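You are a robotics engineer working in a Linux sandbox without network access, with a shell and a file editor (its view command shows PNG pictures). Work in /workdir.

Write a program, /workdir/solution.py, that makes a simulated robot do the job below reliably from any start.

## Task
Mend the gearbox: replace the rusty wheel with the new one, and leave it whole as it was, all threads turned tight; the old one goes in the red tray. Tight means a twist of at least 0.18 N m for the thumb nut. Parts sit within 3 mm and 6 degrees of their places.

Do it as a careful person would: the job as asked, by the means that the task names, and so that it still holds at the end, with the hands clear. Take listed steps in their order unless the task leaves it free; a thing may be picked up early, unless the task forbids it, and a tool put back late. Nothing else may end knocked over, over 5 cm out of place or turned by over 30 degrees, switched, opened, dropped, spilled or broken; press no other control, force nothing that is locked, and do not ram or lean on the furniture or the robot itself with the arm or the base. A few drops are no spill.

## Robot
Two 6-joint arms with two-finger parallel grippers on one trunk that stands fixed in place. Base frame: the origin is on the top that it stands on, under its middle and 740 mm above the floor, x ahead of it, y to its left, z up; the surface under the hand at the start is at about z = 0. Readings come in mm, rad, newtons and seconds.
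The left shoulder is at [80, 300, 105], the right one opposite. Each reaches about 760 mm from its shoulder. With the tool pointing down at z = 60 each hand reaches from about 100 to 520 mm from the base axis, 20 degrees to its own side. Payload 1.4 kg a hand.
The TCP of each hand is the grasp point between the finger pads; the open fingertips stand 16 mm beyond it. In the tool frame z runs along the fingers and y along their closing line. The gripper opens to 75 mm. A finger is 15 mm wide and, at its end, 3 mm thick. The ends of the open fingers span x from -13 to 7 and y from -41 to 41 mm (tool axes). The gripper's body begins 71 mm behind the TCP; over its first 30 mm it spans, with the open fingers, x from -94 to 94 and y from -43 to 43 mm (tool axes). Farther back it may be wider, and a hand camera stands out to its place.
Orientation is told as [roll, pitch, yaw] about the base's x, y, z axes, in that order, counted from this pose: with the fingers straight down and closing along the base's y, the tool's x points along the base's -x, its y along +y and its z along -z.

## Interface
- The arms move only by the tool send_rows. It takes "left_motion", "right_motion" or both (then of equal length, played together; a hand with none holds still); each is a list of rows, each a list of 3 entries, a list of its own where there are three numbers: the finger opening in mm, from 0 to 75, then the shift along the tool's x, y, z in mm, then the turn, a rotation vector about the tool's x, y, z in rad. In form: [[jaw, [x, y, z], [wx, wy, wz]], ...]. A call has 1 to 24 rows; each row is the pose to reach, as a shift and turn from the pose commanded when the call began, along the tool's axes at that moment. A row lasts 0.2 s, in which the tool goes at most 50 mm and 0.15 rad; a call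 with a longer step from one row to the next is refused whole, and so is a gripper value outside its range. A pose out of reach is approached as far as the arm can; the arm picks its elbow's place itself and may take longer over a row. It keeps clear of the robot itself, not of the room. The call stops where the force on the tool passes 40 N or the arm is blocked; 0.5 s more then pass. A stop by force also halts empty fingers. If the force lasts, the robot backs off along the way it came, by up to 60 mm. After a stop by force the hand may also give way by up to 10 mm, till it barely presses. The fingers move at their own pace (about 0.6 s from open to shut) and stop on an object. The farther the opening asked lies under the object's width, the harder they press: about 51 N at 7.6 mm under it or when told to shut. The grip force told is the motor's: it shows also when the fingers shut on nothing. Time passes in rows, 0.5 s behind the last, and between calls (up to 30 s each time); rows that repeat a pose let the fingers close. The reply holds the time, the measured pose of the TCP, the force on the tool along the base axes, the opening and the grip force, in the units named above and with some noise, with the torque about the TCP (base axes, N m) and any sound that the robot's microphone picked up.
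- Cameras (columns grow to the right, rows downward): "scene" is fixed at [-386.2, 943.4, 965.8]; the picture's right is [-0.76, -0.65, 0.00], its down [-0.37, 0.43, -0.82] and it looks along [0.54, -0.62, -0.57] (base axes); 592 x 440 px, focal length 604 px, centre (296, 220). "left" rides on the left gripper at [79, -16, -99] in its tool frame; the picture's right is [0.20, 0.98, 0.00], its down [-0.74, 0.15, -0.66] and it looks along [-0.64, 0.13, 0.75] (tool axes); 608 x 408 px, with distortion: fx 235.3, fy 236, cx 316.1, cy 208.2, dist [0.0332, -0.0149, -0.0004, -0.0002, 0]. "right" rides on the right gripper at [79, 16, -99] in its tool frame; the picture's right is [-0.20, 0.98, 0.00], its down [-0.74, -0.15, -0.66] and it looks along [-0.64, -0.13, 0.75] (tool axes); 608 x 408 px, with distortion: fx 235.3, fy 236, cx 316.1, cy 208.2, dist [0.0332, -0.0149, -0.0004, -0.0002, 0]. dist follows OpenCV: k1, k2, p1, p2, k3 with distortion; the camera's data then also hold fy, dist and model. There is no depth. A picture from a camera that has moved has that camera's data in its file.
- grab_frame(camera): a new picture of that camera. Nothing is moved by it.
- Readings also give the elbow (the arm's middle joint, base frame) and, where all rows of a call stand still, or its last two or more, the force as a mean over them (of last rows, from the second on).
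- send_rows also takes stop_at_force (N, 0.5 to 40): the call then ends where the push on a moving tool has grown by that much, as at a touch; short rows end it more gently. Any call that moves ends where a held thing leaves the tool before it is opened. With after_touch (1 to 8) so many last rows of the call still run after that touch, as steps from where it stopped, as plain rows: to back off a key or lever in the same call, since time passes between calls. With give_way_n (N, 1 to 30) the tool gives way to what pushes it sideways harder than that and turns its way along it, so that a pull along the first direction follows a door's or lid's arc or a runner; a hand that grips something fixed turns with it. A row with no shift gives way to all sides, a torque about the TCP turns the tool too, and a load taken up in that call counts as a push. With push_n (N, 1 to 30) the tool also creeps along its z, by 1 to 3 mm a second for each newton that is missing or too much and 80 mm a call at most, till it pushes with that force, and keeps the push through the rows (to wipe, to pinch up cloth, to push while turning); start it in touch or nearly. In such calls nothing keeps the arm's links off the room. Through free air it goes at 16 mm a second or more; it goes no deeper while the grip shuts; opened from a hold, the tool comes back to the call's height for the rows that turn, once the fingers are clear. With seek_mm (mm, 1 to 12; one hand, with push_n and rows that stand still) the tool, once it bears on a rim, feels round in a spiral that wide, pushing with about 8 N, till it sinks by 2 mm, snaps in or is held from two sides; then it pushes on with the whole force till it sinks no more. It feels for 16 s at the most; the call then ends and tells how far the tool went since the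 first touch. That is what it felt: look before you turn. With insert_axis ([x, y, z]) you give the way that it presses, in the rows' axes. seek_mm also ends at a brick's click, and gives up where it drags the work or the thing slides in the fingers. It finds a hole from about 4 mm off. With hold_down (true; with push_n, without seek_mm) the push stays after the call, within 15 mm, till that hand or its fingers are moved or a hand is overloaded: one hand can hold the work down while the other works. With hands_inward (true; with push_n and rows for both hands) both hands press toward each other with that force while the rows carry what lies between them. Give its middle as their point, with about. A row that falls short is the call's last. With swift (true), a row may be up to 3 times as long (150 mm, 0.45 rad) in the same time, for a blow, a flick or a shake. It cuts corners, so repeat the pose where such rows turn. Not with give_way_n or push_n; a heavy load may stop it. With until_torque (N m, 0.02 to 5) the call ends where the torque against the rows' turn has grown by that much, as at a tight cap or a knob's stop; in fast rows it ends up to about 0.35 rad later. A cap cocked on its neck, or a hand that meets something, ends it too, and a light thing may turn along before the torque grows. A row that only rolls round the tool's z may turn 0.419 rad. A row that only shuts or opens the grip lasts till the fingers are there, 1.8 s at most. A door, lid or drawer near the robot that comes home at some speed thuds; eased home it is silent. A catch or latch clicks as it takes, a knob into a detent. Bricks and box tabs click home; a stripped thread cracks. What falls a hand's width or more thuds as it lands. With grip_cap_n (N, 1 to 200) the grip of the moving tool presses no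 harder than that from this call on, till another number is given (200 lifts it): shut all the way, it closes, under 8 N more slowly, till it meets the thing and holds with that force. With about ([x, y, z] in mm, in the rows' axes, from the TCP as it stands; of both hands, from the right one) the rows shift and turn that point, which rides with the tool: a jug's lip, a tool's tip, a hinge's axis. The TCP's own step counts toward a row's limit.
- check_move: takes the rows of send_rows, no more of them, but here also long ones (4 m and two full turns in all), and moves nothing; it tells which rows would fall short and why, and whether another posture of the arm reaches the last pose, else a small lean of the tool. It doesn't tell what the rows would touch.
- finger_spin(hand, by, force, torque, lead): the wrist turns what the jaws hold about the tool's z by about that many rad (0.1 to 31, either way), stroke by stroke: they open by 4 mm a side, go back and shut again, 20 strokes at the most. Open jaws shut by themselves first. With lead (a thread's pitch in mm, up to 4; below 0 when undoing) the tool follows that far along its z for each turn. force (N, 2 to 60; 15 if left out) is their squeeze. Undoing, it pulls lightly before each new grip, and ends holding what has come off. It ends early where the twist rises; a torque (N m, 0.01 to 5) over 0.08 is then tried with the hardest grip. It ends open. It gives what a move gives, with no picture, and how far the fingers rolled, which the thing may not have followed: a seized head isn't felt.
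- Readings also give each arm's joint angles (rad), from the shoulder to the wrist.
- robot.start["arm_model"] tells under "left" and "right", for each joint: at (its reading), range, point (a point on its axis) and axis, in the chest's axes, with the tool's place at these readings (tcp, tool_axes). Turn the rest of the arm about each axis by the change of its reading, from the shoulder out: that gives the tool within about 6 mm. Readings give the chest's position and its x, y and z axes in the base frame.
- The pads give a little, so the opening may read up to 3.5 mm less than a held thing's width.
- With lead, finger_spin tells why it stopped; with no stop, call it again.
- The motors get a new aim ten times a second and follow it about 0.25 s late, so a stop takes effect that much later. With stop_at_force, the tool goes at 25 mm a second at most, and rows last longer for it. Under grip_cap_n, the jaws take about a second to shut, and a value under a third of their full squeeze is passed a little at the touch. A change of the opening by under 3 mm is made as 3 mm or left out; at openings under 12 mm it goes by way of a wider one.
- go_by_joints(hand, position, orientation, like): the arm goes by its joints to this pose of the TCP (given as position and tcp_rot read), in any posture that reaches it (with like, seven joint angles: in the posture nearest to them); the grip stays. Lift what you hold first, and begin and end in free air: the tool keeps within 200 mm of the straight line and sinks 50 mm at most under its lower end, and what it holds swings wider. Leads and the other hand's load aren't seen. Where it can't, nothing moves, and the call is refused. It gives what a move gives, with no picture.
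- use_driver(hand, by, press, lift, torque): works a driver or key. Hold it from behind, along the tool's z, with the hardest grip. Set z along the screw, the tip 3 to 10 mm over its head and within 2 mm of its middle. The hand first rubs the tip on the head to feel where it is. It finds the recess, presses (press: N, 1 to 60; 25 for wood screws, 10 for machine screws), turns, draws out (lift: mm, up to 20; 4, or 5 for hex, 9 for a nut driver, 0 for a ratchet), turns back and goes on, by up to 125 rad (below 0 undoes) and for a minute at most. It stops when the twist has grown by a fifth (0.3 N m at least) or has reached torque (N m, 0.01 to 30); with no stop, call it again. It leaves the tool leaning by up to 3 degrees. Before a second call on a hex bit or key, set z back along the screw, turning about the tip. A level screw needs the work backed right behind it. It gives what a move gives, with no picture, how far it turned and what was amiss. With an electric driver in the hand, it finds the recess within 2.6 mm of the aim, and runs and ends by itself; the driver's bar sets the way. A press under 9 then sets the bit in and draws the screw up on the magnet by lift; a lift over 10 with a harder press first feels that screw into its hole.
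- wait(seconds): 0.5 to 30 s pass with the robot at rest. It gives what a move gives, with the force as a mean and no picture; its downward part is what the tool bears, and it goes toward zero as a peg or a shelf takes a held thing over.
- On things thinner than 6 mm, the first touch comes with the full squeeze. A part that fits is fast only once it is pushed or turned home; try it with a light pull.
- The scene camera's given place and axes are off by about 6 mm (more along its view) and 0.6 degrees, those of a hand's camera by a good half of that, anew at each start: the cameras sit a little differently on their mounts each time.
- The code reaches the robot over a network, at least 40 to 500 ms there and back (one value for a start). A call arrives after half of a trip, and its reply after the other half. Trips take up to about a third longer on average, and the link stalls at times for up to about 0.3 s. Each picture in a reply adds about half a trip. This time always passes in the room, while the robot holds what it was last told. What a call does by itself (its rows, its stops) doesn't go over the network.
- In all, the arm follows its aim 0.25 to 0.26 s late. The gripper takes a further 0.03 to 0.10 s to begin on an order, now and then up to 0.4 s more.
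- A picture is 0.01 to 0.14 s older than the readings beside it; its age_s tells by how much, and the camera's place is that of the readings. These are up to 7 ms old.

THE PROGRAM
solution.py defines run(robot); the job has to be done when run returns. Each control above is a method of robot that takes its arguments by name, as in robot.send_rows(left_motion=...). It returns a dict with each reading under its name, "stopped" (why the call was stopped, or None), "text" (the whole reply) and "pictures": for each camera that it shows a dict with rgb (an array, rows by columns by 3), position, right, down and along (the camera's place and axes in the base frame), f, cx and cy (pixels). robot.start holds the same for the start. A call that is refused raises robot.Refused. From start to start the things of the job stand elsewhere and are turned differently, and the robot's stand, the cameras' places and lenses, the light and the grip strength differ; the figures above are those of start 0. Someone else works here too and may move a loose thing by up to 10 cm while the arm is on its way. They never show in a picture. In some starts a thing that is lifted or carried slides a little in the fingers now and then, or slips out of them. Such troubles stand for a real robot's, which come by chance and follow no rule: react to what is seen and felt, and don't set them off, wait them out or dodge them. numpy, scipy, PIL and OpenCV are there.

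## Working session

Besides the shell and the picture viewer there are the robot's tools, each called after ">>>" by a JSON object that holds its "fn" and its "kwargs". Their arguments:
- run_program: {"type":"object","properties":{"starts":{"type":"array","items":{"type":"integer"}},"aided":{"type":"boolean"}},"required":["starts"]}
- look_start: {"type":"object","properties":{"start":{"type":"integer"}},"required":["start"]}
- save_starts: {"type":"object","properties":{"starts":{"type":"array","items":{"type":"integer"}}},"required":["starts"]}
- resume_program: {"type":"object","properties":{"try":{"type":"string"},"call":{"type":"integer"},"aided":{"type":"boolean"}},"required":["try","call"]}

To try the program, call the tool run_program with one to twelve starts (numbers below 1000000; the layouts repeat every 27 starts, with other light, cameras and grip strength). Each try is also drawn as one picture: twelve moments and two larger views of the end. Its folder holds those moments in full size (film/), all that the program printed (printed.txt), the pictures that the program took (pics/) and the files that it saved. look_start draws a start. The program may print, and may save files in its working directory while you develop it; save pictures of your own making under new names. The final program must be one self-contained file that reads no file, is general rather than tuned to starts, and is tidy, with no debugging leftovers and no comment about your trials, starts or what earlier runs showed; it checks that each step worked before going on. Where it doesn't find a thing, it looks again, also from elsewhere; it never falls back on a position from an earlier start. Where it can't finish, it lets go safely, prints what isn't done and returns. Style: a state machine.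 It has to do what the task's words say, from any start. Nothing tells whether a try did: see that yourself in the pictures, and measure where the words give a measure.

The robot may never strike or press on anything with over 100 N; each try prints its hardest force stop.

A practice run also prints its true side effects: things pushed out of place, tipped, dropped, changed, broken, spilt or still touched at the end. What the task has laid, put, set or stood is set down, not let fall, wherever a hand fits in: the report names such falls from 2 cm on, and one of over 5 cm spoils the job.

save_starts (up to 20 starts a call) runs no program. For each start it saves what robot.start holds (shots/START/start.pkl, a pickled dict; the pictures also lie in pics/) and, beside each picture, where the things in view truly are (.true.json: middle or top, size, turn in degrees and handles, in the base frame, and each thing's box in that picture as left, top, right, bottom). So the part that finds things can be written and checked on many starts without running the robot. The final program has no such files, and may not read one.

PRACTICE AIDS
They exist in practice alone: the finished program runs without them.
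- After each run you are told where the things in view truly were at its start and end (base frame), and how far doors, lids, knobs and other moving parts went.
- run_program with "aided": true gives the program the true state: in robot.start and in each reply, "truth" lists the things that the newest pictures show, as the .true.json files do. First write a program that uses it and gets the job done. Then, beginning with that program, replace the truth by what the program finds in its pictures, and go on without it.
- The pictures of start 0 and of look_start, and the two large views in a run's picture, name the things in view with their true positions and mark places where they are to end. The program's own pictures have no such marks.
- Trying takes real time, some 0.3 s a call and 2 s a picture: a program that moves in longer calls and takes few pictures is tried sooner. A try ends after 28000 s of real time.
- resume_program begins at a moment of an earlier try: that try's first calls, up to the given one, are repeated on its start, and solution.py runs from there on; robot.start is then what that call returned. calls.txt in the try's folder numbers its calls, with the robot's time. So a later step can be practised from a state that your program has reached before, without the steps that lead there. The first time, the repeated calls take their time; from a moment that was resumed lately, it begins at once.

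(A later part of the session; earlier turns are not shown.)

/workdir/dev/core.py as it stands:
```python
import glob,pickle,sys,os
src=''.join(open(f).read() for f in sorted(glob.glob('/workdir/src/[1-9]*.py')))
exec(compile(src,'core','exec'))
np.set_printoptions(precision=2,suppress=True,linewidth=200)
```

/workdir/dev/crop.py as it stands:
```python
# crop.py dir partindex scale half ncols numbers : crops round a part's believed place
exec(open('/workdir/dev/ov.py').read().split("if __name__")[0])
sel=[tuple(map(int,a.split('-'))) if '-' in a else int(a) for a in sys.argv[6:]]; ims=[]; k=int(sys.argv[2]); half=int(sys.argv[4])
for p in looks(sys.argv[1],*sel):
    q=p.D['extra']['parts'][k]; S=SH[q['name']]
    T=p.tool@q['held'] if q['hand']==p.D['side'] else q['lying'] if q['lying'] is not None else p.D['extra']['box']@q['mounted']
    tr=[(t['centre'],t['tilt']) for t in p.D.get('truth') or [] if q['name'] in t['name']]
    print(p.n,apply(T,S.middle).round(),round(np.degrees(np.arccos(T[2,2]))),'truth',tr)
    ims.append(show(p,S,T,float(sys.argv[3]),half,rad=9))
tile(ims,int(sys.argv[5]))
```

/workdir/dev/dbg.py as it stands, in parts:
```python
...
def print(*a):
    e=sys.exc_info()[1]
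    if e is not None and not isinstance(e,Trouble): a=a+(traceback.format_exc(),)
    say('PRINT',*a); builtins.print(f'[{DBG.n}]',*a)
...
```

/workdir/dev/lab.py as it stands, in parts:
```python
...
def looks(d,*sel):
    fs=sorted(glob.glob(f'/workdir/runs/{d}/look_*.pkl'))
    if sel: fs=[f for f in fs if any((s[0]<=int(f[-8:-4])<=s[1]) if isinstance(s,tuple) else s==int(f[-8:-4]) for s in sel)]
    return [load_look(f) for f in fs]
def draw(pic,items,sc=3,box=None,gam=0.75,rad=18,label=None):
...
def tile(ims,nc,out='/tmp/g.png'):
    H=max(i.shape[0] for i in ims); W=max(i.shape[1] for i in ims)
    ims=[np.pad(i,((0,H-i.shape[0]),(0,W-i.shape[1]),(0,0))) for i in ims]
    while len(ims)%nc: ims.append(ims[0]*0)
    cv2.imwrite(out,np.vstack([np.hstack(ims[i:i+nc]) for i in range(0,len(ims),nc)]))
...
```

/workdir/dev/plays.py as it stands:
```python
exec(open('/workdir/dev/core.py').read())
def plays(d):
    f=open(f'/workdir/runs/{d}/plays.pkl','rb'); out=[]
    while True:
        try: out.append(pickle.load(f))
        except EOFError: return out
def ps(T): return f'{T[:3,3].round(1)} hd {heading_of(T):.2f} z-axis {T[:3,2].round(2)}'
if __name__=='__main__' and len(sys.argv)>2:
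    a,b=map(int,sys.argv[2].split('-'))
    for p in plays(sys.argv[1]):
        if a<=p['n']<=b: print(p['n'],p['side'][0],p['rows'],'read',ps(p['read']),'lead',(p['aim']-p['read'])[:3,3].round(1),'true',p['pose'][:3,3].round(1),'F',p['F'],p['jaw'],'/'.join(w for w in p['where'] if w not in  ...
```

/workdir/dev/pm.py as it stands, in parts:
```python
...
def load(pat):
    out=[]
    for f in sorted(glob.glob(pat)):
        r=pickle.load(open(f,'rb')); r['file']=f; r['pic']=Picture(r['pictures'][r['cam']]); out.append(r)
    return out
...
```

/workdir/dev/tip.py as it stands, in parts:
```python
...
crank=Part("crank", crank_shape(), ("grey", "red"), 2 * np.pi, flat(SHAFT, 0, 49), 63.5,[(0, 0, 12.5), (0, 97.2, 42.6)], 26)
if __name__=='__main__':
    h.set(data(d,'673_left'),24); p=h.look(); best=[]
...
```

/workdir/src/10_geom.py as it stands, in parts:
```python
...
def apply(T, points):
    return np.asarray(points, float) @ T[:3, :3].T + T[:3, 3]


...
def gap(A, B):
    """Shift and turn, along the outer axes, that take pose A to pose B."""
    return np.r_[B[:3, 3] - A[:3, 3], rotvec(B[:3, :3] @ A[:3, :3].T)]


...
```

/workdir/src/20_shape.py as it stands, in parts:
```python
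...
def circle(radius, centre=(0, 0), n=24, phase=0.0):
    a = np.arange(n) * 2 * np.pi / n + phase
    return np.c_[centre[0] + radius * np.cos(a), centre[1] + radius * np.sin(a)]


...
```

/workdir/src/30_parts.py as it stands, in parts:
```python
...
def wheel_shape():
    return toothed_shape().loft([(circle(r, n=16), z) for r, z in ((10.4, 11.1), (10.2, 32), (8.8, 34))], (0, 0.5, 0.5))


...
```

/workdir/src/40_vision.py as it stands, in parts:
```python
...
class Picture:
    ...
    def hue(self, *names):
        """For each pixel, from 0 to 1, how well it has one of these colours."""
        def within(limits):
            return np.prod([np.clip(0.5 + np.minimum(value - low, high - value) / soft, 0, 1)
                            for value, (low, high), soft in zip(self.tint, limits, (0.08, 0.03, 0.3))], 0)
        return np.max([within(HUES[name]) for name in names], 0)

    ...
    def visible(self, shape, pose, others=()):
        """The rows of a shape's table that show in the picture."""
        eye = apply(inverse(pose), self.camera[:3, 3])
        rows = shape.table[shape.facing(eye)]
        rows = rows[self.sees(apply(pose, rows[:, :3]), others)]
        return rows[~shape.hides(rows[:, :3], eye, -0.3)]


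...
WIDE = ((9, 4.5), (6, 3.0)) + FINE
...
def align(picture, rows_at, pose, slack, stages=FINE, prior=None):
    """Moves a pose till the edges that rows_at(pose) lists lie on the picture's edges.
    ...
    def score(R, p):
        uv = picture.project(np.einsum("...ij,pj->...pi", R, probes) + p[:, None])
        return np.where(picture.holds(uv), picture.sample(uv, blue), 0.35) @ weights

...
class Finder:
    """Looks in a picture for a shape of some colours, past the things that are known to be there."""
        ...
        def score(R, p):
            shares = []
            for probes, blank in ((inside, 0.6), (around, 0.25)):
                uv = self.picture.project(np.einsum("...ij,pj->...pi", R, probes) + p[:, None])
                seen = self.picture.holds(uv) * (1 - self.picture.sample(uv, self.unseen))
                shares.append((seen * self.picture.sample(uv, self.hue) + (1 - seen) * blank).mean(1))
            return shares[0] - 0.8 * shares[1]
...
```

```bash
cd /workdir && grep -E "new wheel" runs/033_start119/log.txt | cut -c1-175 | head -34; python3 dev/crop.py 033_start119 5 3 50 5 20-37 280-300 | cut -c1-120
```

```text
[8 13s]  < spot new wheel . = 0.69 <218.0,468.7,10.2 y-15.4 t0.2>
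[10 17s]  < spot new wheel . = 0.00 <218.0,468.7,10.2 y-15.4 t0.2>
[12 21s]  < spot new wheel . = 0.00 <218.0,468.7,10.2 y-15.4 t0.2>
[20 36s]  < spot new wheel . = 0.97 <243.2,233.2,0.1 y-8.9 t0.8>
[30 54s]  < spot new wheel . = 0.90 <241.6,233.9,-0.3 y-9.1 t0.1>
[32 58s]  < spot new wheel . = 1.00 <241.6,234.4,1.5 y-9.3 t0.6>
[264 586s]  > pick new wheel .
[264 586s]   < choose_grip new wheel . (0.00, 0.19, -0.19, 0.38, 0.55) = (left, <-2.1,-2.1,29.9 y45.0 t21.8v>) 
[266 591s]   < spot new wheel . = 0.00 <241.6,234.4,1.5 y-9.3 t0.6>
[266 591s]   < follow new wheel left = 0.00 <241.6,234.4,1.5 y-9.3 t0.6>
[266 591s]   < close_in left new wheel <-2.1,-2.1,29.9 y45.0 t21.8v> = False l p=[226.1 220.5  74.7] hd=0.62 tilt=0.38 lead=[-0.5  1.7 -1.5] F=[0.8, 1.1, 1.0] Mz=-0.03 jaw=35.
[268 596s]   < spot new wheel . = 0.92 <241.4,233.6,-0.3 y-9.3 t0.1>
[270 600s]   < spot new wheel . = 0.99 <241.3,234.3,1.2 y-9.4 t0.5>
[270 600s]   < choose_grip new wheel . (0.00, 0.19, -0.19, 0.38, 0.55) = (left, <-2.1,-2.1,29.9 y45.0 t21.8v>) 
[272 605s]   < spot new wheel . = 0.00 <241.3,234.3,1.2 y-9.4 t0.5>
[272 605s]   < follow new wheel left = 0.00 <241.3,234.3,1.2 y-9.4 t0.5>
[272 605s]   < close_in left new wheel <-2.1,-2.1,29.9 y45.0 t21.8v> = False l p=[225.3 221.3  73.7] hd=0.62 tilt=0.38 lead=[ 0.   0.8 -0.8] F=[0.0, 0.8, 1.6] Mz=0.0 jaw=35.1
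[274 610s]   < spot new wheel . = 0.93 <240.9,233.5,0.8 y-9.3 t0.3>
[276 614s]   < spot new wheel . = 0.96 <241.9,234.4,1.0 y-9.1 t0.6>
[276 614s]   < choose_grip new wheel . (0.00, 0.19, -0.19, 0.38, 0.55) = (left, <-2.1,-2.1,29.9 y45.0 t21.8v>) 
[278 620s]   < spot new wheel . = 0.00 <241.9,234.4,1.0 y-9.1 t0.6>
[278 620s]   < follow new wheel left = 0.00 <241.9,234.4,1.0 y-9.1 t0.6>
[278 620s]   < close_in left new wheel <-2.1,-2.1,29.9 y45.0 t21.8v> = False l p=[227.3 221.5  74.2] hd=0.62 tilt=0.38 lead=[-1.2  0.7 -1.4] F=[-0.1, 0.1, 0.8] Mz=-0.03 jaw=35
[280 625s]   < spot new wheel . = 0.94 <241.6,233.6,0.0 y-9.1 t0.4>
[282 629s]   < spot new wheel . = 0.97 <241.9,234.5,0.9 y-9.2 t0.8>
[282 629s]   < choose_grip new wheel . (0.00, 0.19, -0.19, 0.38, 0.55) = (left, <-0.8,2.9,29.9 y-75.0 t21.8v>) 
[284 636s]   < spot new wheel . = 0.87 <242.4,232.5,2.2 y-8.3 t0.7>
[284 636s]   < follow new wheel left = 0.87 <242.4,232.5,2.2 y-8.3 t0.7>
[286 638s]   < spot new wheel . = 0.82 <242.2,232.0,2.5 y-8.8 t0.6>
[286 638s]   < follow new wheel left = 0.82 <242.2,232.0,2.5 y-8.8 t0.6>
[289 641s]   < spot new wheel . = 0.73 <243.4,229.8,1.3 y-10.1 t0.3>
[289 641s]   < follow new wheel left = 0.73 <243.4,229.8,1.3 y-10.1 t0.3>
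[292 643s]   < spot new wheel . = 0.77 <243.0,231.3,2.1 y-9.1 t0.2>
[292 643s]   < follow new wheel left = 0.77 <243.0,231.3,2.1 y-9.1 t0.2>
20 [218. 469.  22.] 0 truth [([223.0, 231.0, 17.0], 0)]
22 [243. 233.  12.] 1 truth [([223.0, 231.0, 17.0], 0)]
24 [243. 233.  12.] 1 truth [([223.0, 231.0, 17.0], 0)]
26 [243. 233.  12.] 1 truth [([223.0, 231.0, 17.0], 0)]
28 [243. 233.  12.] 1 truth [([223.0, 231.0, 17.0], 0)]
30 [243. 233.  12.] 1 truth [([223.0, 231.0, 17.0], 0)]
32 [242. 234.  11.] 0 truth [([223.0, 231.0, 17.0], 0)]
35 [242. 234.  13.] 1 truth [([223.0, 231.0, 17.0], 0)]
37 [242. 234.  13.] 1 truth [([223.0, 231.0, 17.0], 0)]
280 [242. 234.  13.] 1 truth [([223.0, 231.0, 17.0], 0)]
282 [242. 233.  12.] 0 truth [([223.0, 231.0, 17.0], 0)]
284 [242. 234.  13.] 1 truth [([223.0, 231.0, 17.0], 0)]
286 [243. 232.  14.] 1 truth [([223.0, 231.0, 17.0], 0)]
289 [243. 232.  14.] 1 truth [([223.0, 231.0, 17.0], 0)]
292 [244. 230.  13.] 0 truth [([223.0, 231.0, 17.0], 0)]
296 [243. 231.  14.] 0 truth [([223.0, 231.0, 17.0], 0)]
298 [242. 234.  12.] 0 truth [([223.0, 231.0, 17.0], 0)]
300 [243. 234.  12.] 1 truth [([223.0, 231.0, 17.0], 0)]
```

View /tmp/g.png

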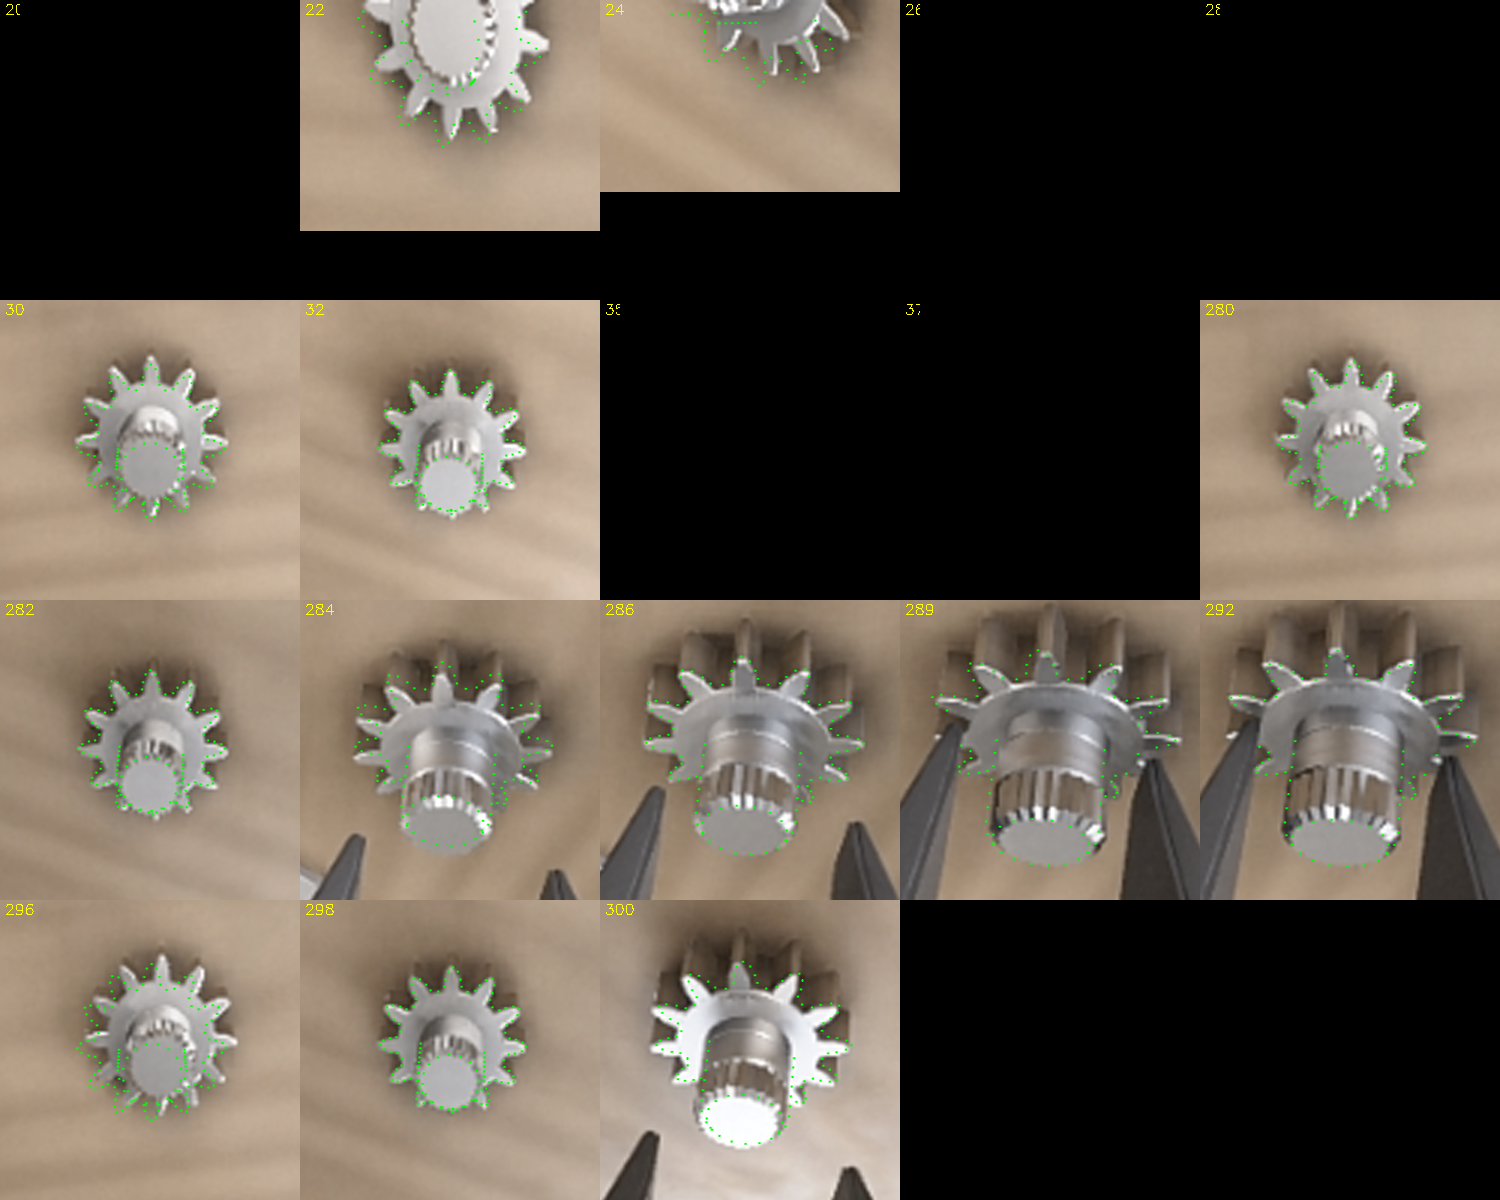

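```bash
cd /workdir && sed -n '/^\[292 /,/^\[300 /p' runs/033_start119/log.txt | cut -c1-200; cat > /tmp/v.py <<'E'
exec(open('/workdir/dev/lab.py').read())
ims=[]
for p in looks('033_start119',266,272,284,300,306,312):
    q=p.D['extra']['parts'][5]; S=wheel_shape(); F=Finder(p,S,('grey',),[])
    pose,share=align(p,lambda T:p.visible(S,T),q['lying'],[8,8,4,.015,.015,.15],WIDE)
    print(p.n,share,F.score(pose),gap(q['lying'],pose))
    h=(p.hue('grey')*255).astype(np.uint8)
    ims+= [draw(p,[],1,np.array([100,0,500,300])),cv2.cvtColor(h[:300,100:500],cv2.COLOR_GRAY2BGR)]
tile(ims,4)
E
python3 /tmp/v.py
```

```text
[292 643s]   < spot new wheel . = 0.77 <243.0,231.3,2.1 y-9.1 t0.2>
[292 643s]   < follow new wheel left = 0.77 <243.0,231.3,2.1 y-9.1 t0.2>
[292 643s]   < close_in left new wheel <-0.8,2.9,29.9 y-75.0 t21.8v> = True l p=[243.2 232.6  30.6] hd=-1.48 tilt=0.37 lead=[ 0.4 -0.   0.1] F=[-1.0, -1.1, 0.4] Mz=0.04 jaw=35.1
[293 645s] PRINT Trouble with 'put in the new wheel': the fingers have missed the new wheel.
[294 646s] > new_wheel_in
[294 646s]  > pick new wheel .
[295 650s]   < travel left <244.0,227.1,150.0 y-20.6 t0.0v> 75.00 = None l p=[243.8 226.3 149.8] hd=-0.36 tilt=0.00 lead=[0.3 0.7 0.2] F=[-2.2, 0.4, -1.3] Mz=-0.03 jaw=75.1
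[296 650s]   < spot new wheel . = 0.92 <241.9,234.6,0.2 y-9.7 t0.2>
[297 655s]   < travel left <221.8,227.9,150.0 y8.9 t8.6v> 75.00 = None l p=[223.2 227.4 149.6] hd=0.15 tilt=0.14 lead=[-1.5  0.5  0.3] F=[0.6, 0.8, 0.7] Mz=-0.03 jaw=75.1
[298 655s]   < spot new wheel . = 0.97 <242.3,234.3,0.6 y-9.9 t0.6>
[298 655s]   < choose_grip new wheel . (0.00, 0.19, -0.19, 0.38, 0.55) = (left, <-2.1,-2.1,29.9 y45.0 t21.8v>) 
[299 660s]   < travel left <226.0,222.3,72.2 y35.0 t22.2v> 35 = None l p=[225.8 222.2  73.4] hd=0.61 tilt=0.38 lead=[ 0.2  0.3 -1.3] F=[0.4, 0.3, 0.2] Mz=-0.03 jaw=35.1
[300 660s]   < spot new wheel . = 0.00 <242.3,234.3,0.6 y-9.9 t0.6>
266 0.8138620777343152 0.16597718 [ 1.36 -0.71  0.54  0.01 -0.    0.  ]
272 0.788911262635829 0.17929184 [ 1.84 -0.62  0.41  0.01 -0.01  0.  ]
284 0.6737130371307993 0.7791042 [ 0.47 -2.06  1.24 -0.    0.    0.02]
300 0.8025217883913126 0.17657655 [ 0.84 -0.57  1.12  0.01 -0.    0.  ]
306 0.8106915629057813 0.17423993 [ 1.34 -0.56  1.01  0.01 -0.   -0.  ]
312 0.7886404704363179 0.24026495 [ 1.19 -0.52  0.98  0.01 -0.   -0.  ]
```

View /tmp/g.png

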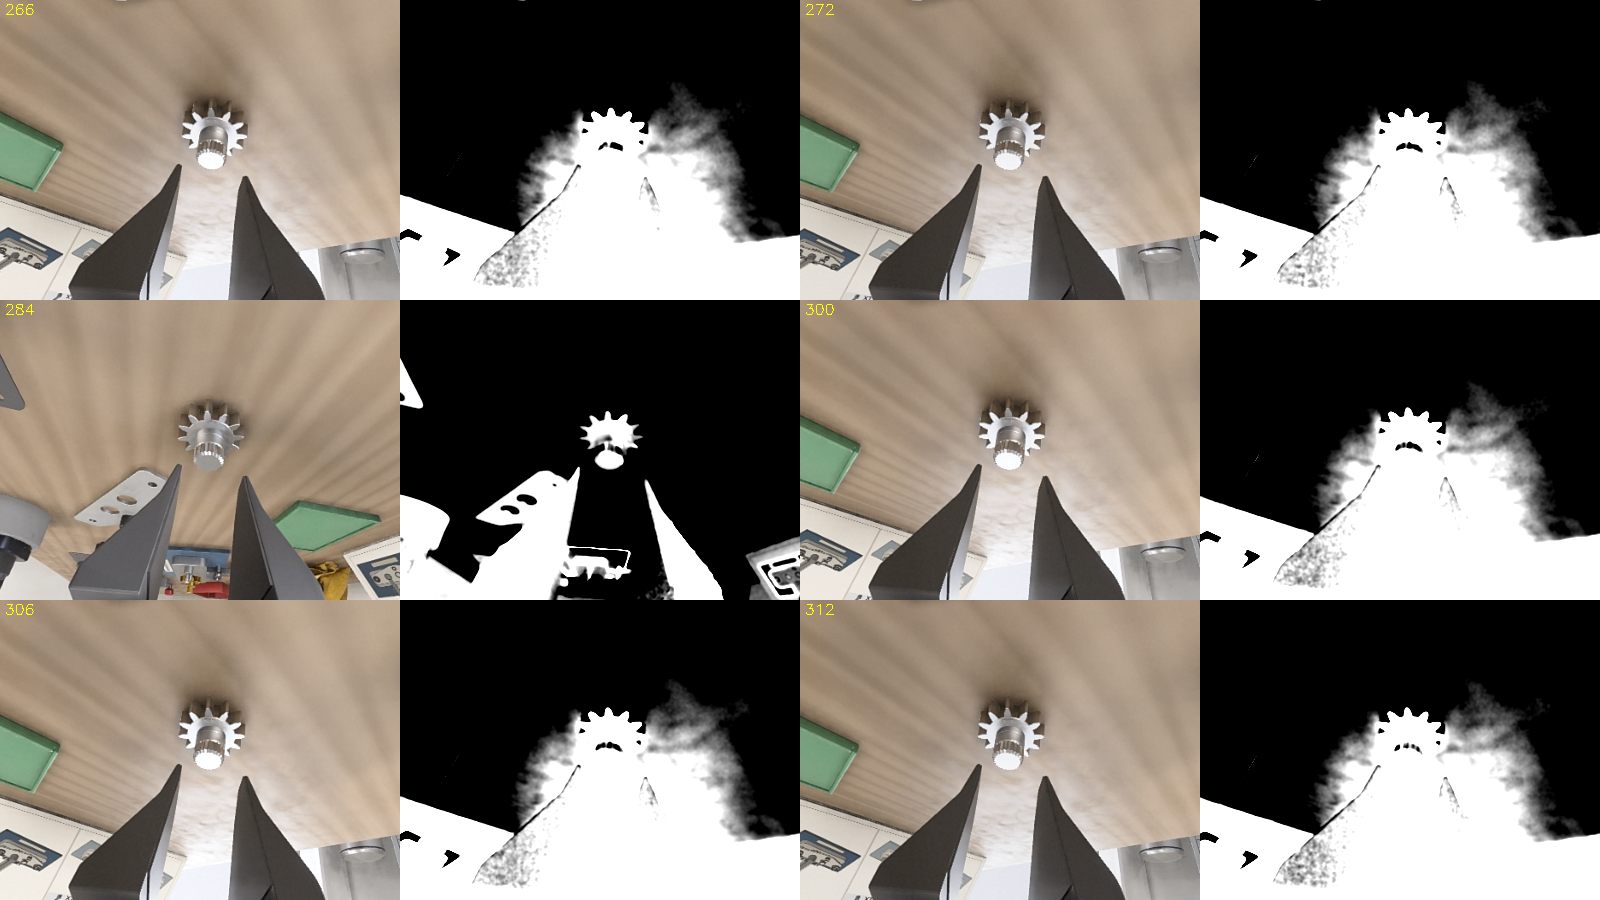

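```bash
cd /workdir && python3 dev/plays.py 033_start119 285-295 | cut -c1-220; grep -E "parking_spot|berth|set_down|> park|choose_grip" runs/033_start121/log.txt | cut -c1-170 | head -30;  grep -E "parking_spot|berth|set_down|> park|choose_grip" runs/033_start122/log.txt | cut -c1-170 | head -50
```

```text
285 l 3 read [223.7 243.7  49. ] hd -1.47 z-axis [-0.01 -0.36 -0.93] lead [-0.8 -0.2 -1.2] true [241.9 243.2  53.8] F [0.1, 0.4, 1.1] 35.1 reach_for/close_in/move
287 l 3 read [224.4 236.2  29.4] hd -1.47 z-axis [-0.01 -0.37 -0.93] lead [-0.9 -0.1 -1.6] true [242.9 235.   34.1] F [0.4, 0.3, 1.7] 35.1 reach_for/close_in/move
288 l 1 read [223.8 236.   28. ] hd -1.48 z-axis [-0.02 -0.37 -0.93] lead [-1.  -0.  -1.5] true [242.4 234.7  32.6] F [2.1, -0.4, 1.8] 35.1 reach_for/close_in/settle
290 l 1 read [222.8 234.5  25.8] hd -1.49 z-axis [-0.03 -0.36 -0.93] lead [ 0.6 -0.2 -0.4] true [241.4 233.   30.3] F [-0.7, 1.3, 0.0] 35.1 reach_for/close_in/settle
291 l 1 read [224.6 234.   26. ] hd -1.50 z-axis [-0.03 -0.37 -0.93] lead [ 0.4 -0.   0.1] true [243.2 232.6  30.6] F [-1.0, -1.1, 0.4] 35.1 reach_for/close_in/settle
293 l 2 read [224.1 233.9  25.7] hd -1.49 z-axis [-0.03 -0.37 -0.93] lead [0.9 0.1 0.4] true [242.7 232.4  30.2] F [0.3, 0.2, 0.1] 32.2 pick/squeeze/grip
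294 l 2 read [224.5 233.9  25.6] hd -1.50 z-axis [-0.03 -0.37 -0.93] lead [0.5 0.1 0.5] true [243.1 232.5  30. ] F [-1.0, 0.4, -0.2] 46.2 <module>/run/work/unclench/grip
295 l 18 read [226.4 230.4 149. ] hd -0.39 z-axis [-0.06  0.   -1.  ] lead [0.3 0.7 0.2] true [243.8 226.3 149.8] F [-2.2, 0.4, -1.3] 75.1 view/travel/hop
[32 52s]  < parking_spot cover right <-21.3,-25.9,23.5 y120.0 t0.0v> right = (1.35, <210.0,-405.0,0.0 y135.0 t0.0>) 
[32 52s]  < parking_spot cover left <-21.3,-25.9,23.5 y150.0 t0.0v> left = (0.99, <285.0,240.0,0.0 y-135.0 t0.0>) 
[32 52s]  < berth cover = (., .) 
[32 52s]  < parking_spot crank right <0.0,0.0,20.5 y104.3 t0.0v> right = (1.82, <165.0,-60.0,2.4 y30.0 t10.7>) 
[32 52s]  < berth crank = (., .) 
[32 52s]   < choose_grip crank . (0.00, 0.19, -0.19, 0.38, 0.55) = (right, <0.0,0.0,20.5 y90.0 t0.0v>) 
[44 71s]  > park crank
[44 71s]   < parking_spot crank right <-0.2,0.5,19.7 y89.2 t0.1v> right = (1.86, <150.0,-90.0,2.4 y15.0 t10.7>) 
[46 76s]   < parking_spot crank right <-0.3,0.2,19.8 y90.3 t0.1v> right = (5.98, <285.0,75.0,2.4 y30.0 t10.7>) 
[48 81s]   < parking_spot crank right <-0.3,-0.0,20.1 y90.0 t0.1v> right = (inf, None) 
[50 85s]   < parking_spot crank right <-0.5,-0.1,20.3 y89.4 t0.1v> right = (1.96, <345.0,-315.0,2.4 y-90.0 t10.7>) 
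[60 98s]   < set_down crank <345.0,-315.0,2.4 y-90.0 t10.7> = True 
[60 98s]   < choose_grip thumb nut None (0.00) = (right, <0.0,0.0,19.5 y120.0 t0.0v>) 
[129 274s]  > park thumb nut
[129 274s]   < parking_spot thumb nut right <-0.0,-1.3,20.1 y-90.4 t0.3v> right = (4.44, <150.0,-90.0,0.0 y75.0 t0.0>) 
[139 291s]   < set_down thumb nut <150.0,-90.0,0.0 y75.0 t0.0> = True 
[139 291s]   < choose_grip thumb nut None (0.00) = (right, <0.0,0.0,19.5 y105.0 t0.0v>) 
[201 464s]  > park thumb nut
[201 464s]   < parking_spot thumb nut right <-0.1,-0.2,20.8 y-107.6 t0.1v> right = (2.05, <270.0,-345.0,0.0 y75.0 t0.0>) 
[212 480s]   < set_down thumb nut <270.0,-345.0,0.0 y75.0 t0.0> = True 
[212 480s]  < parking_spot cover right <-21.3,-25.9,23.5 y120.0 t0.0v> right = (1.70, <210.0,-405.0,0.0 y135.0 t0.0>) 
[212 480s]  < parking_spot cover left <-21.3,-25.9,23.5 y150.0 t0.0v> left = (2.71, <315.0,285.0,0.0 y-105.0 t0.0>) 
[212 480s]  < berth cover = (., .) 
[212 480s]   < choose_grip cover . (0.00, 0.19, -0.19, 0.38, 0.55) = (right, <-21.3,-25.9,23.5 y90.0 t0.0v>) 
[224 494s]  > park cover
[224 494s]   < parking_spot cover right <-21.7,-25.1,22.1 y89.8 t0.3v> right = (inf, None) 
[226 497s]   < parking_spot cover right <-21.7,-25.1,22.1 y89.7 t0.4v> right = (inf, None) 
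[228 500s]   < parking_spot cover right <-21.7,-25.1,22.2 y89.8 t0.5v> right = (inf, None) 
[230 503s]   < parking_spot cover right <-21.8,-25.2,22.3 y89.7 t0.6v> right = (inf, None) 
[232 506s]   < parking_spot cover right <-21.7,-25.3,22.3 y89.8 t0.5v> right = (inf, None) 
[33 72s]  < parking_spot cover right <-21.3,-25.9,23.5 y120.0 t0.0v> right = (0.81, <270.0,-390.0,0.0 y-150.0 t0.0>) 
[33 72s]  < parking_spot cover left <-21.3,-25.9,23.5 y75.0 t0.0v> left = (1.63, <165.0,75.0,0.0 y-105.0 t0.0>) 
[33 72s]  < berth cover = (., .) 
[33 72s]  < parking_spot crank right <0.0,0.0,20.5 y104.3 t0.0v> right = (1.42, <240.0,-180.0,2.4 y-150.0 t10.7>) 
[33 72s]  < parking_spot crank left <0.0,0.0,20.5 y75.7 t0.0v> left = (1.06, <150.0,90.0,2.4 y165.0 t10.7>) 
[33 72s]  < berth crank = (., .) 
[33 72s]   < choose_grip crank . (0.00, 0.19, -0.19, 0.38, 0.55) = (left, <0.0,0.0,20.5 y90.0 t0.0v>) 
[45 93s]  > park crank
[45 93s]   < parking_spot crank left <0.5,-0.7,22.1 y90.0 t0.3v> left = (0.97, <150.0,90.0,2.4 y165.0 t10.7>) 
[55 110s]   < set_down crank <150.0,90.0,2.4 y165.0 t10.7> = True 
[55 110s]   < choose_grip thumb nut None (0.00) = (left, <0.0,0.0,19.5 y75.0 t0.0v>) 
[117 302s]  > park thumb nut
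[117 302s]   < parking_spot thumb nut left <1.0,-0.2,19.3 y170.5 t0.2v> left = (1.08, <195.0,465.0,0.0 y-90.0 t0.0>) 
[127 320s]   < set_down thumb nut <195.0,465.0,0.0 y-90.0 t0.0> = True 
[127 320s]   < choose_grip thumb nut None (0.00) = (right, <0.0,0.0,19.5 y105.0 t0.0v>) 
[200 534s]  > park thumb nut
[200 534s]   < parking_spot thumb nut right <-0.4,-1.4,19.5 y-107.5 t0.5v> right = (0.48, <270.0,-195.0,0.0 y105.0 t0.0>) 
[211 554s]   < set_down thumb nut <270.0,-195.0,0.0 y105.0 t0.0> = True 
[211 554s]  < parking_spot cover right <-21.3,-25.9,23.5 y120.0 t0.0v> right = (0.83, <270.0,-405.0,0.0 y-150.0 t0.0>) 
[211 554s]  < parking_spot cover left <-21.3,-25.9,23.5 y75.0 t0.0v> left = (5.06, <135.0,-120.0,0.0 y135.0 t0.0>) 
[211 554s]  < berth cover = (., .) 
[211 554s]   < choose_grip cover . (0.00, 0.19, -0.19, 0.38, 0.55) = (right, <-21.3,-25.9,23.5 y90.0 t0.0v>) 
[224 573s]  > park cover
[224 573s]   < parking_spot cover right <-21.7,-24.9,22.7 y89.9 t0.3v> right = (0.79, <300.0,-375.0,0.0 y-90.0 t0.0>) 
[233 589s]   < set_down cover <300.0,-375.0,0.0 y-90.0 t0.0> = True 
[233 589s]   < choose_grip rusty wheel . (0.00, 0.19, -0.19, 0.38, 0.55) = (right, <0.0,0.0,30.5 y120.0 t0.0v>) 
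[261 632s]  < set_down rusty wheel <417.1,-252.7,4.0 y-120.0 t0.0> = True 
[261 632s]   < choose_grip new wheel . (0.00, 0.19, -0.19, 0.38, 0.55) = (left, <0.0,0.0,30.5 y45.0 t0.0v>) 
[316 706s]   < choose_grip cover . (0.00, 0.19, -0.19, 0.38, 0.55) = (right, <-21.3,-25.9,23.5 y90.0 t0.0v>) 
[372 783s]   < choose_grip thumb nut . (0.00, 0.19, -0.19, 0.38, 0.55) = (left, <0.0,0.0,19.5 y135.0 t0.0v>) 
[456 1013s]   < choose_grip thumb nut . (0.00, 0.19, -0.19, 0.38, 0.55) = (right, <0.0,0.0,19.5 y-75.0 t0.0v>) 
[562 1271s]   < choose_grip crank . (0.00, 0.19, -0.19, 0.38, 0.55) = (left, <0.0,0.0,20.5 y90.0 t0.0v>) 
```

```bash
cd /workdir && cat > dev/map.py <<'E'
# map.py dir:number ... : the table map at that look, with true things
exec(open('/workdir/dev/lab.py').read())
def table_map(d,n,sc=1.0):
    fs=sorted(glob.glob(f'/workdir/runs/{d}/look_*.pkl')); f=[f for f in fs if int(f[-8:-4])<=n][-1]; D=pickle.load(open(f,'rb')); E=D['extra']
    bare=np.unpackbits(E['bare'])[:101*241].reshape(101,241)
    im=cv2.cvtColor(cv2.resize(bare[::-1,::-1]*150+40,None,fx=3,fy=3,interpolation=cv2.INTER_NEAREST),cv2.COLOR_GRAY2BGR)
    px=lambda p:(int((600-p[1])/5*3+1),int((500-p[0])/5*3+1))
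    for y in (300,-300):
        for r in (205,450): cv2.circle(im,px((60,y)),int(r*.6),(255,120,0),1)
    cv2.circle(im,px((0,0)),int(170*.6),(0,0,255),1); cv2.rectangle(im,px((120,-405)),px((390,470)),(0,0,255),1)
    if E['box'] is not None: cv2.polylines(im,[np.array([px(p) for p in apply(E['box'],[(-120,-75,0),(120,-75,0),(120,75,0),(-120,75,0)])])],True,(0,255,0),1)
    for q in E['parts']:
        if q['lying'] is not None: cv2.putText(im,q['name'][:5],px(q['lying'][:2,3]),0,.4,(0,255,255),1)
    cv2.putText(im,f'{d} {f[-8:-4]}',(4,14),0,.5,(0,255,255),1); return im
if __name__=='__main__': tile([table_map(a.split(':')[0],int(a.split(':')[1])) for a in sys.argv[1:]],2)
E
python3 dev/map.py 033_start121:36 033_start121:240 033_start122:36 033_start122:330 033_start118:36 033_start118:260 033_start119:36 033_start119:260
```

```text
(no output)
```

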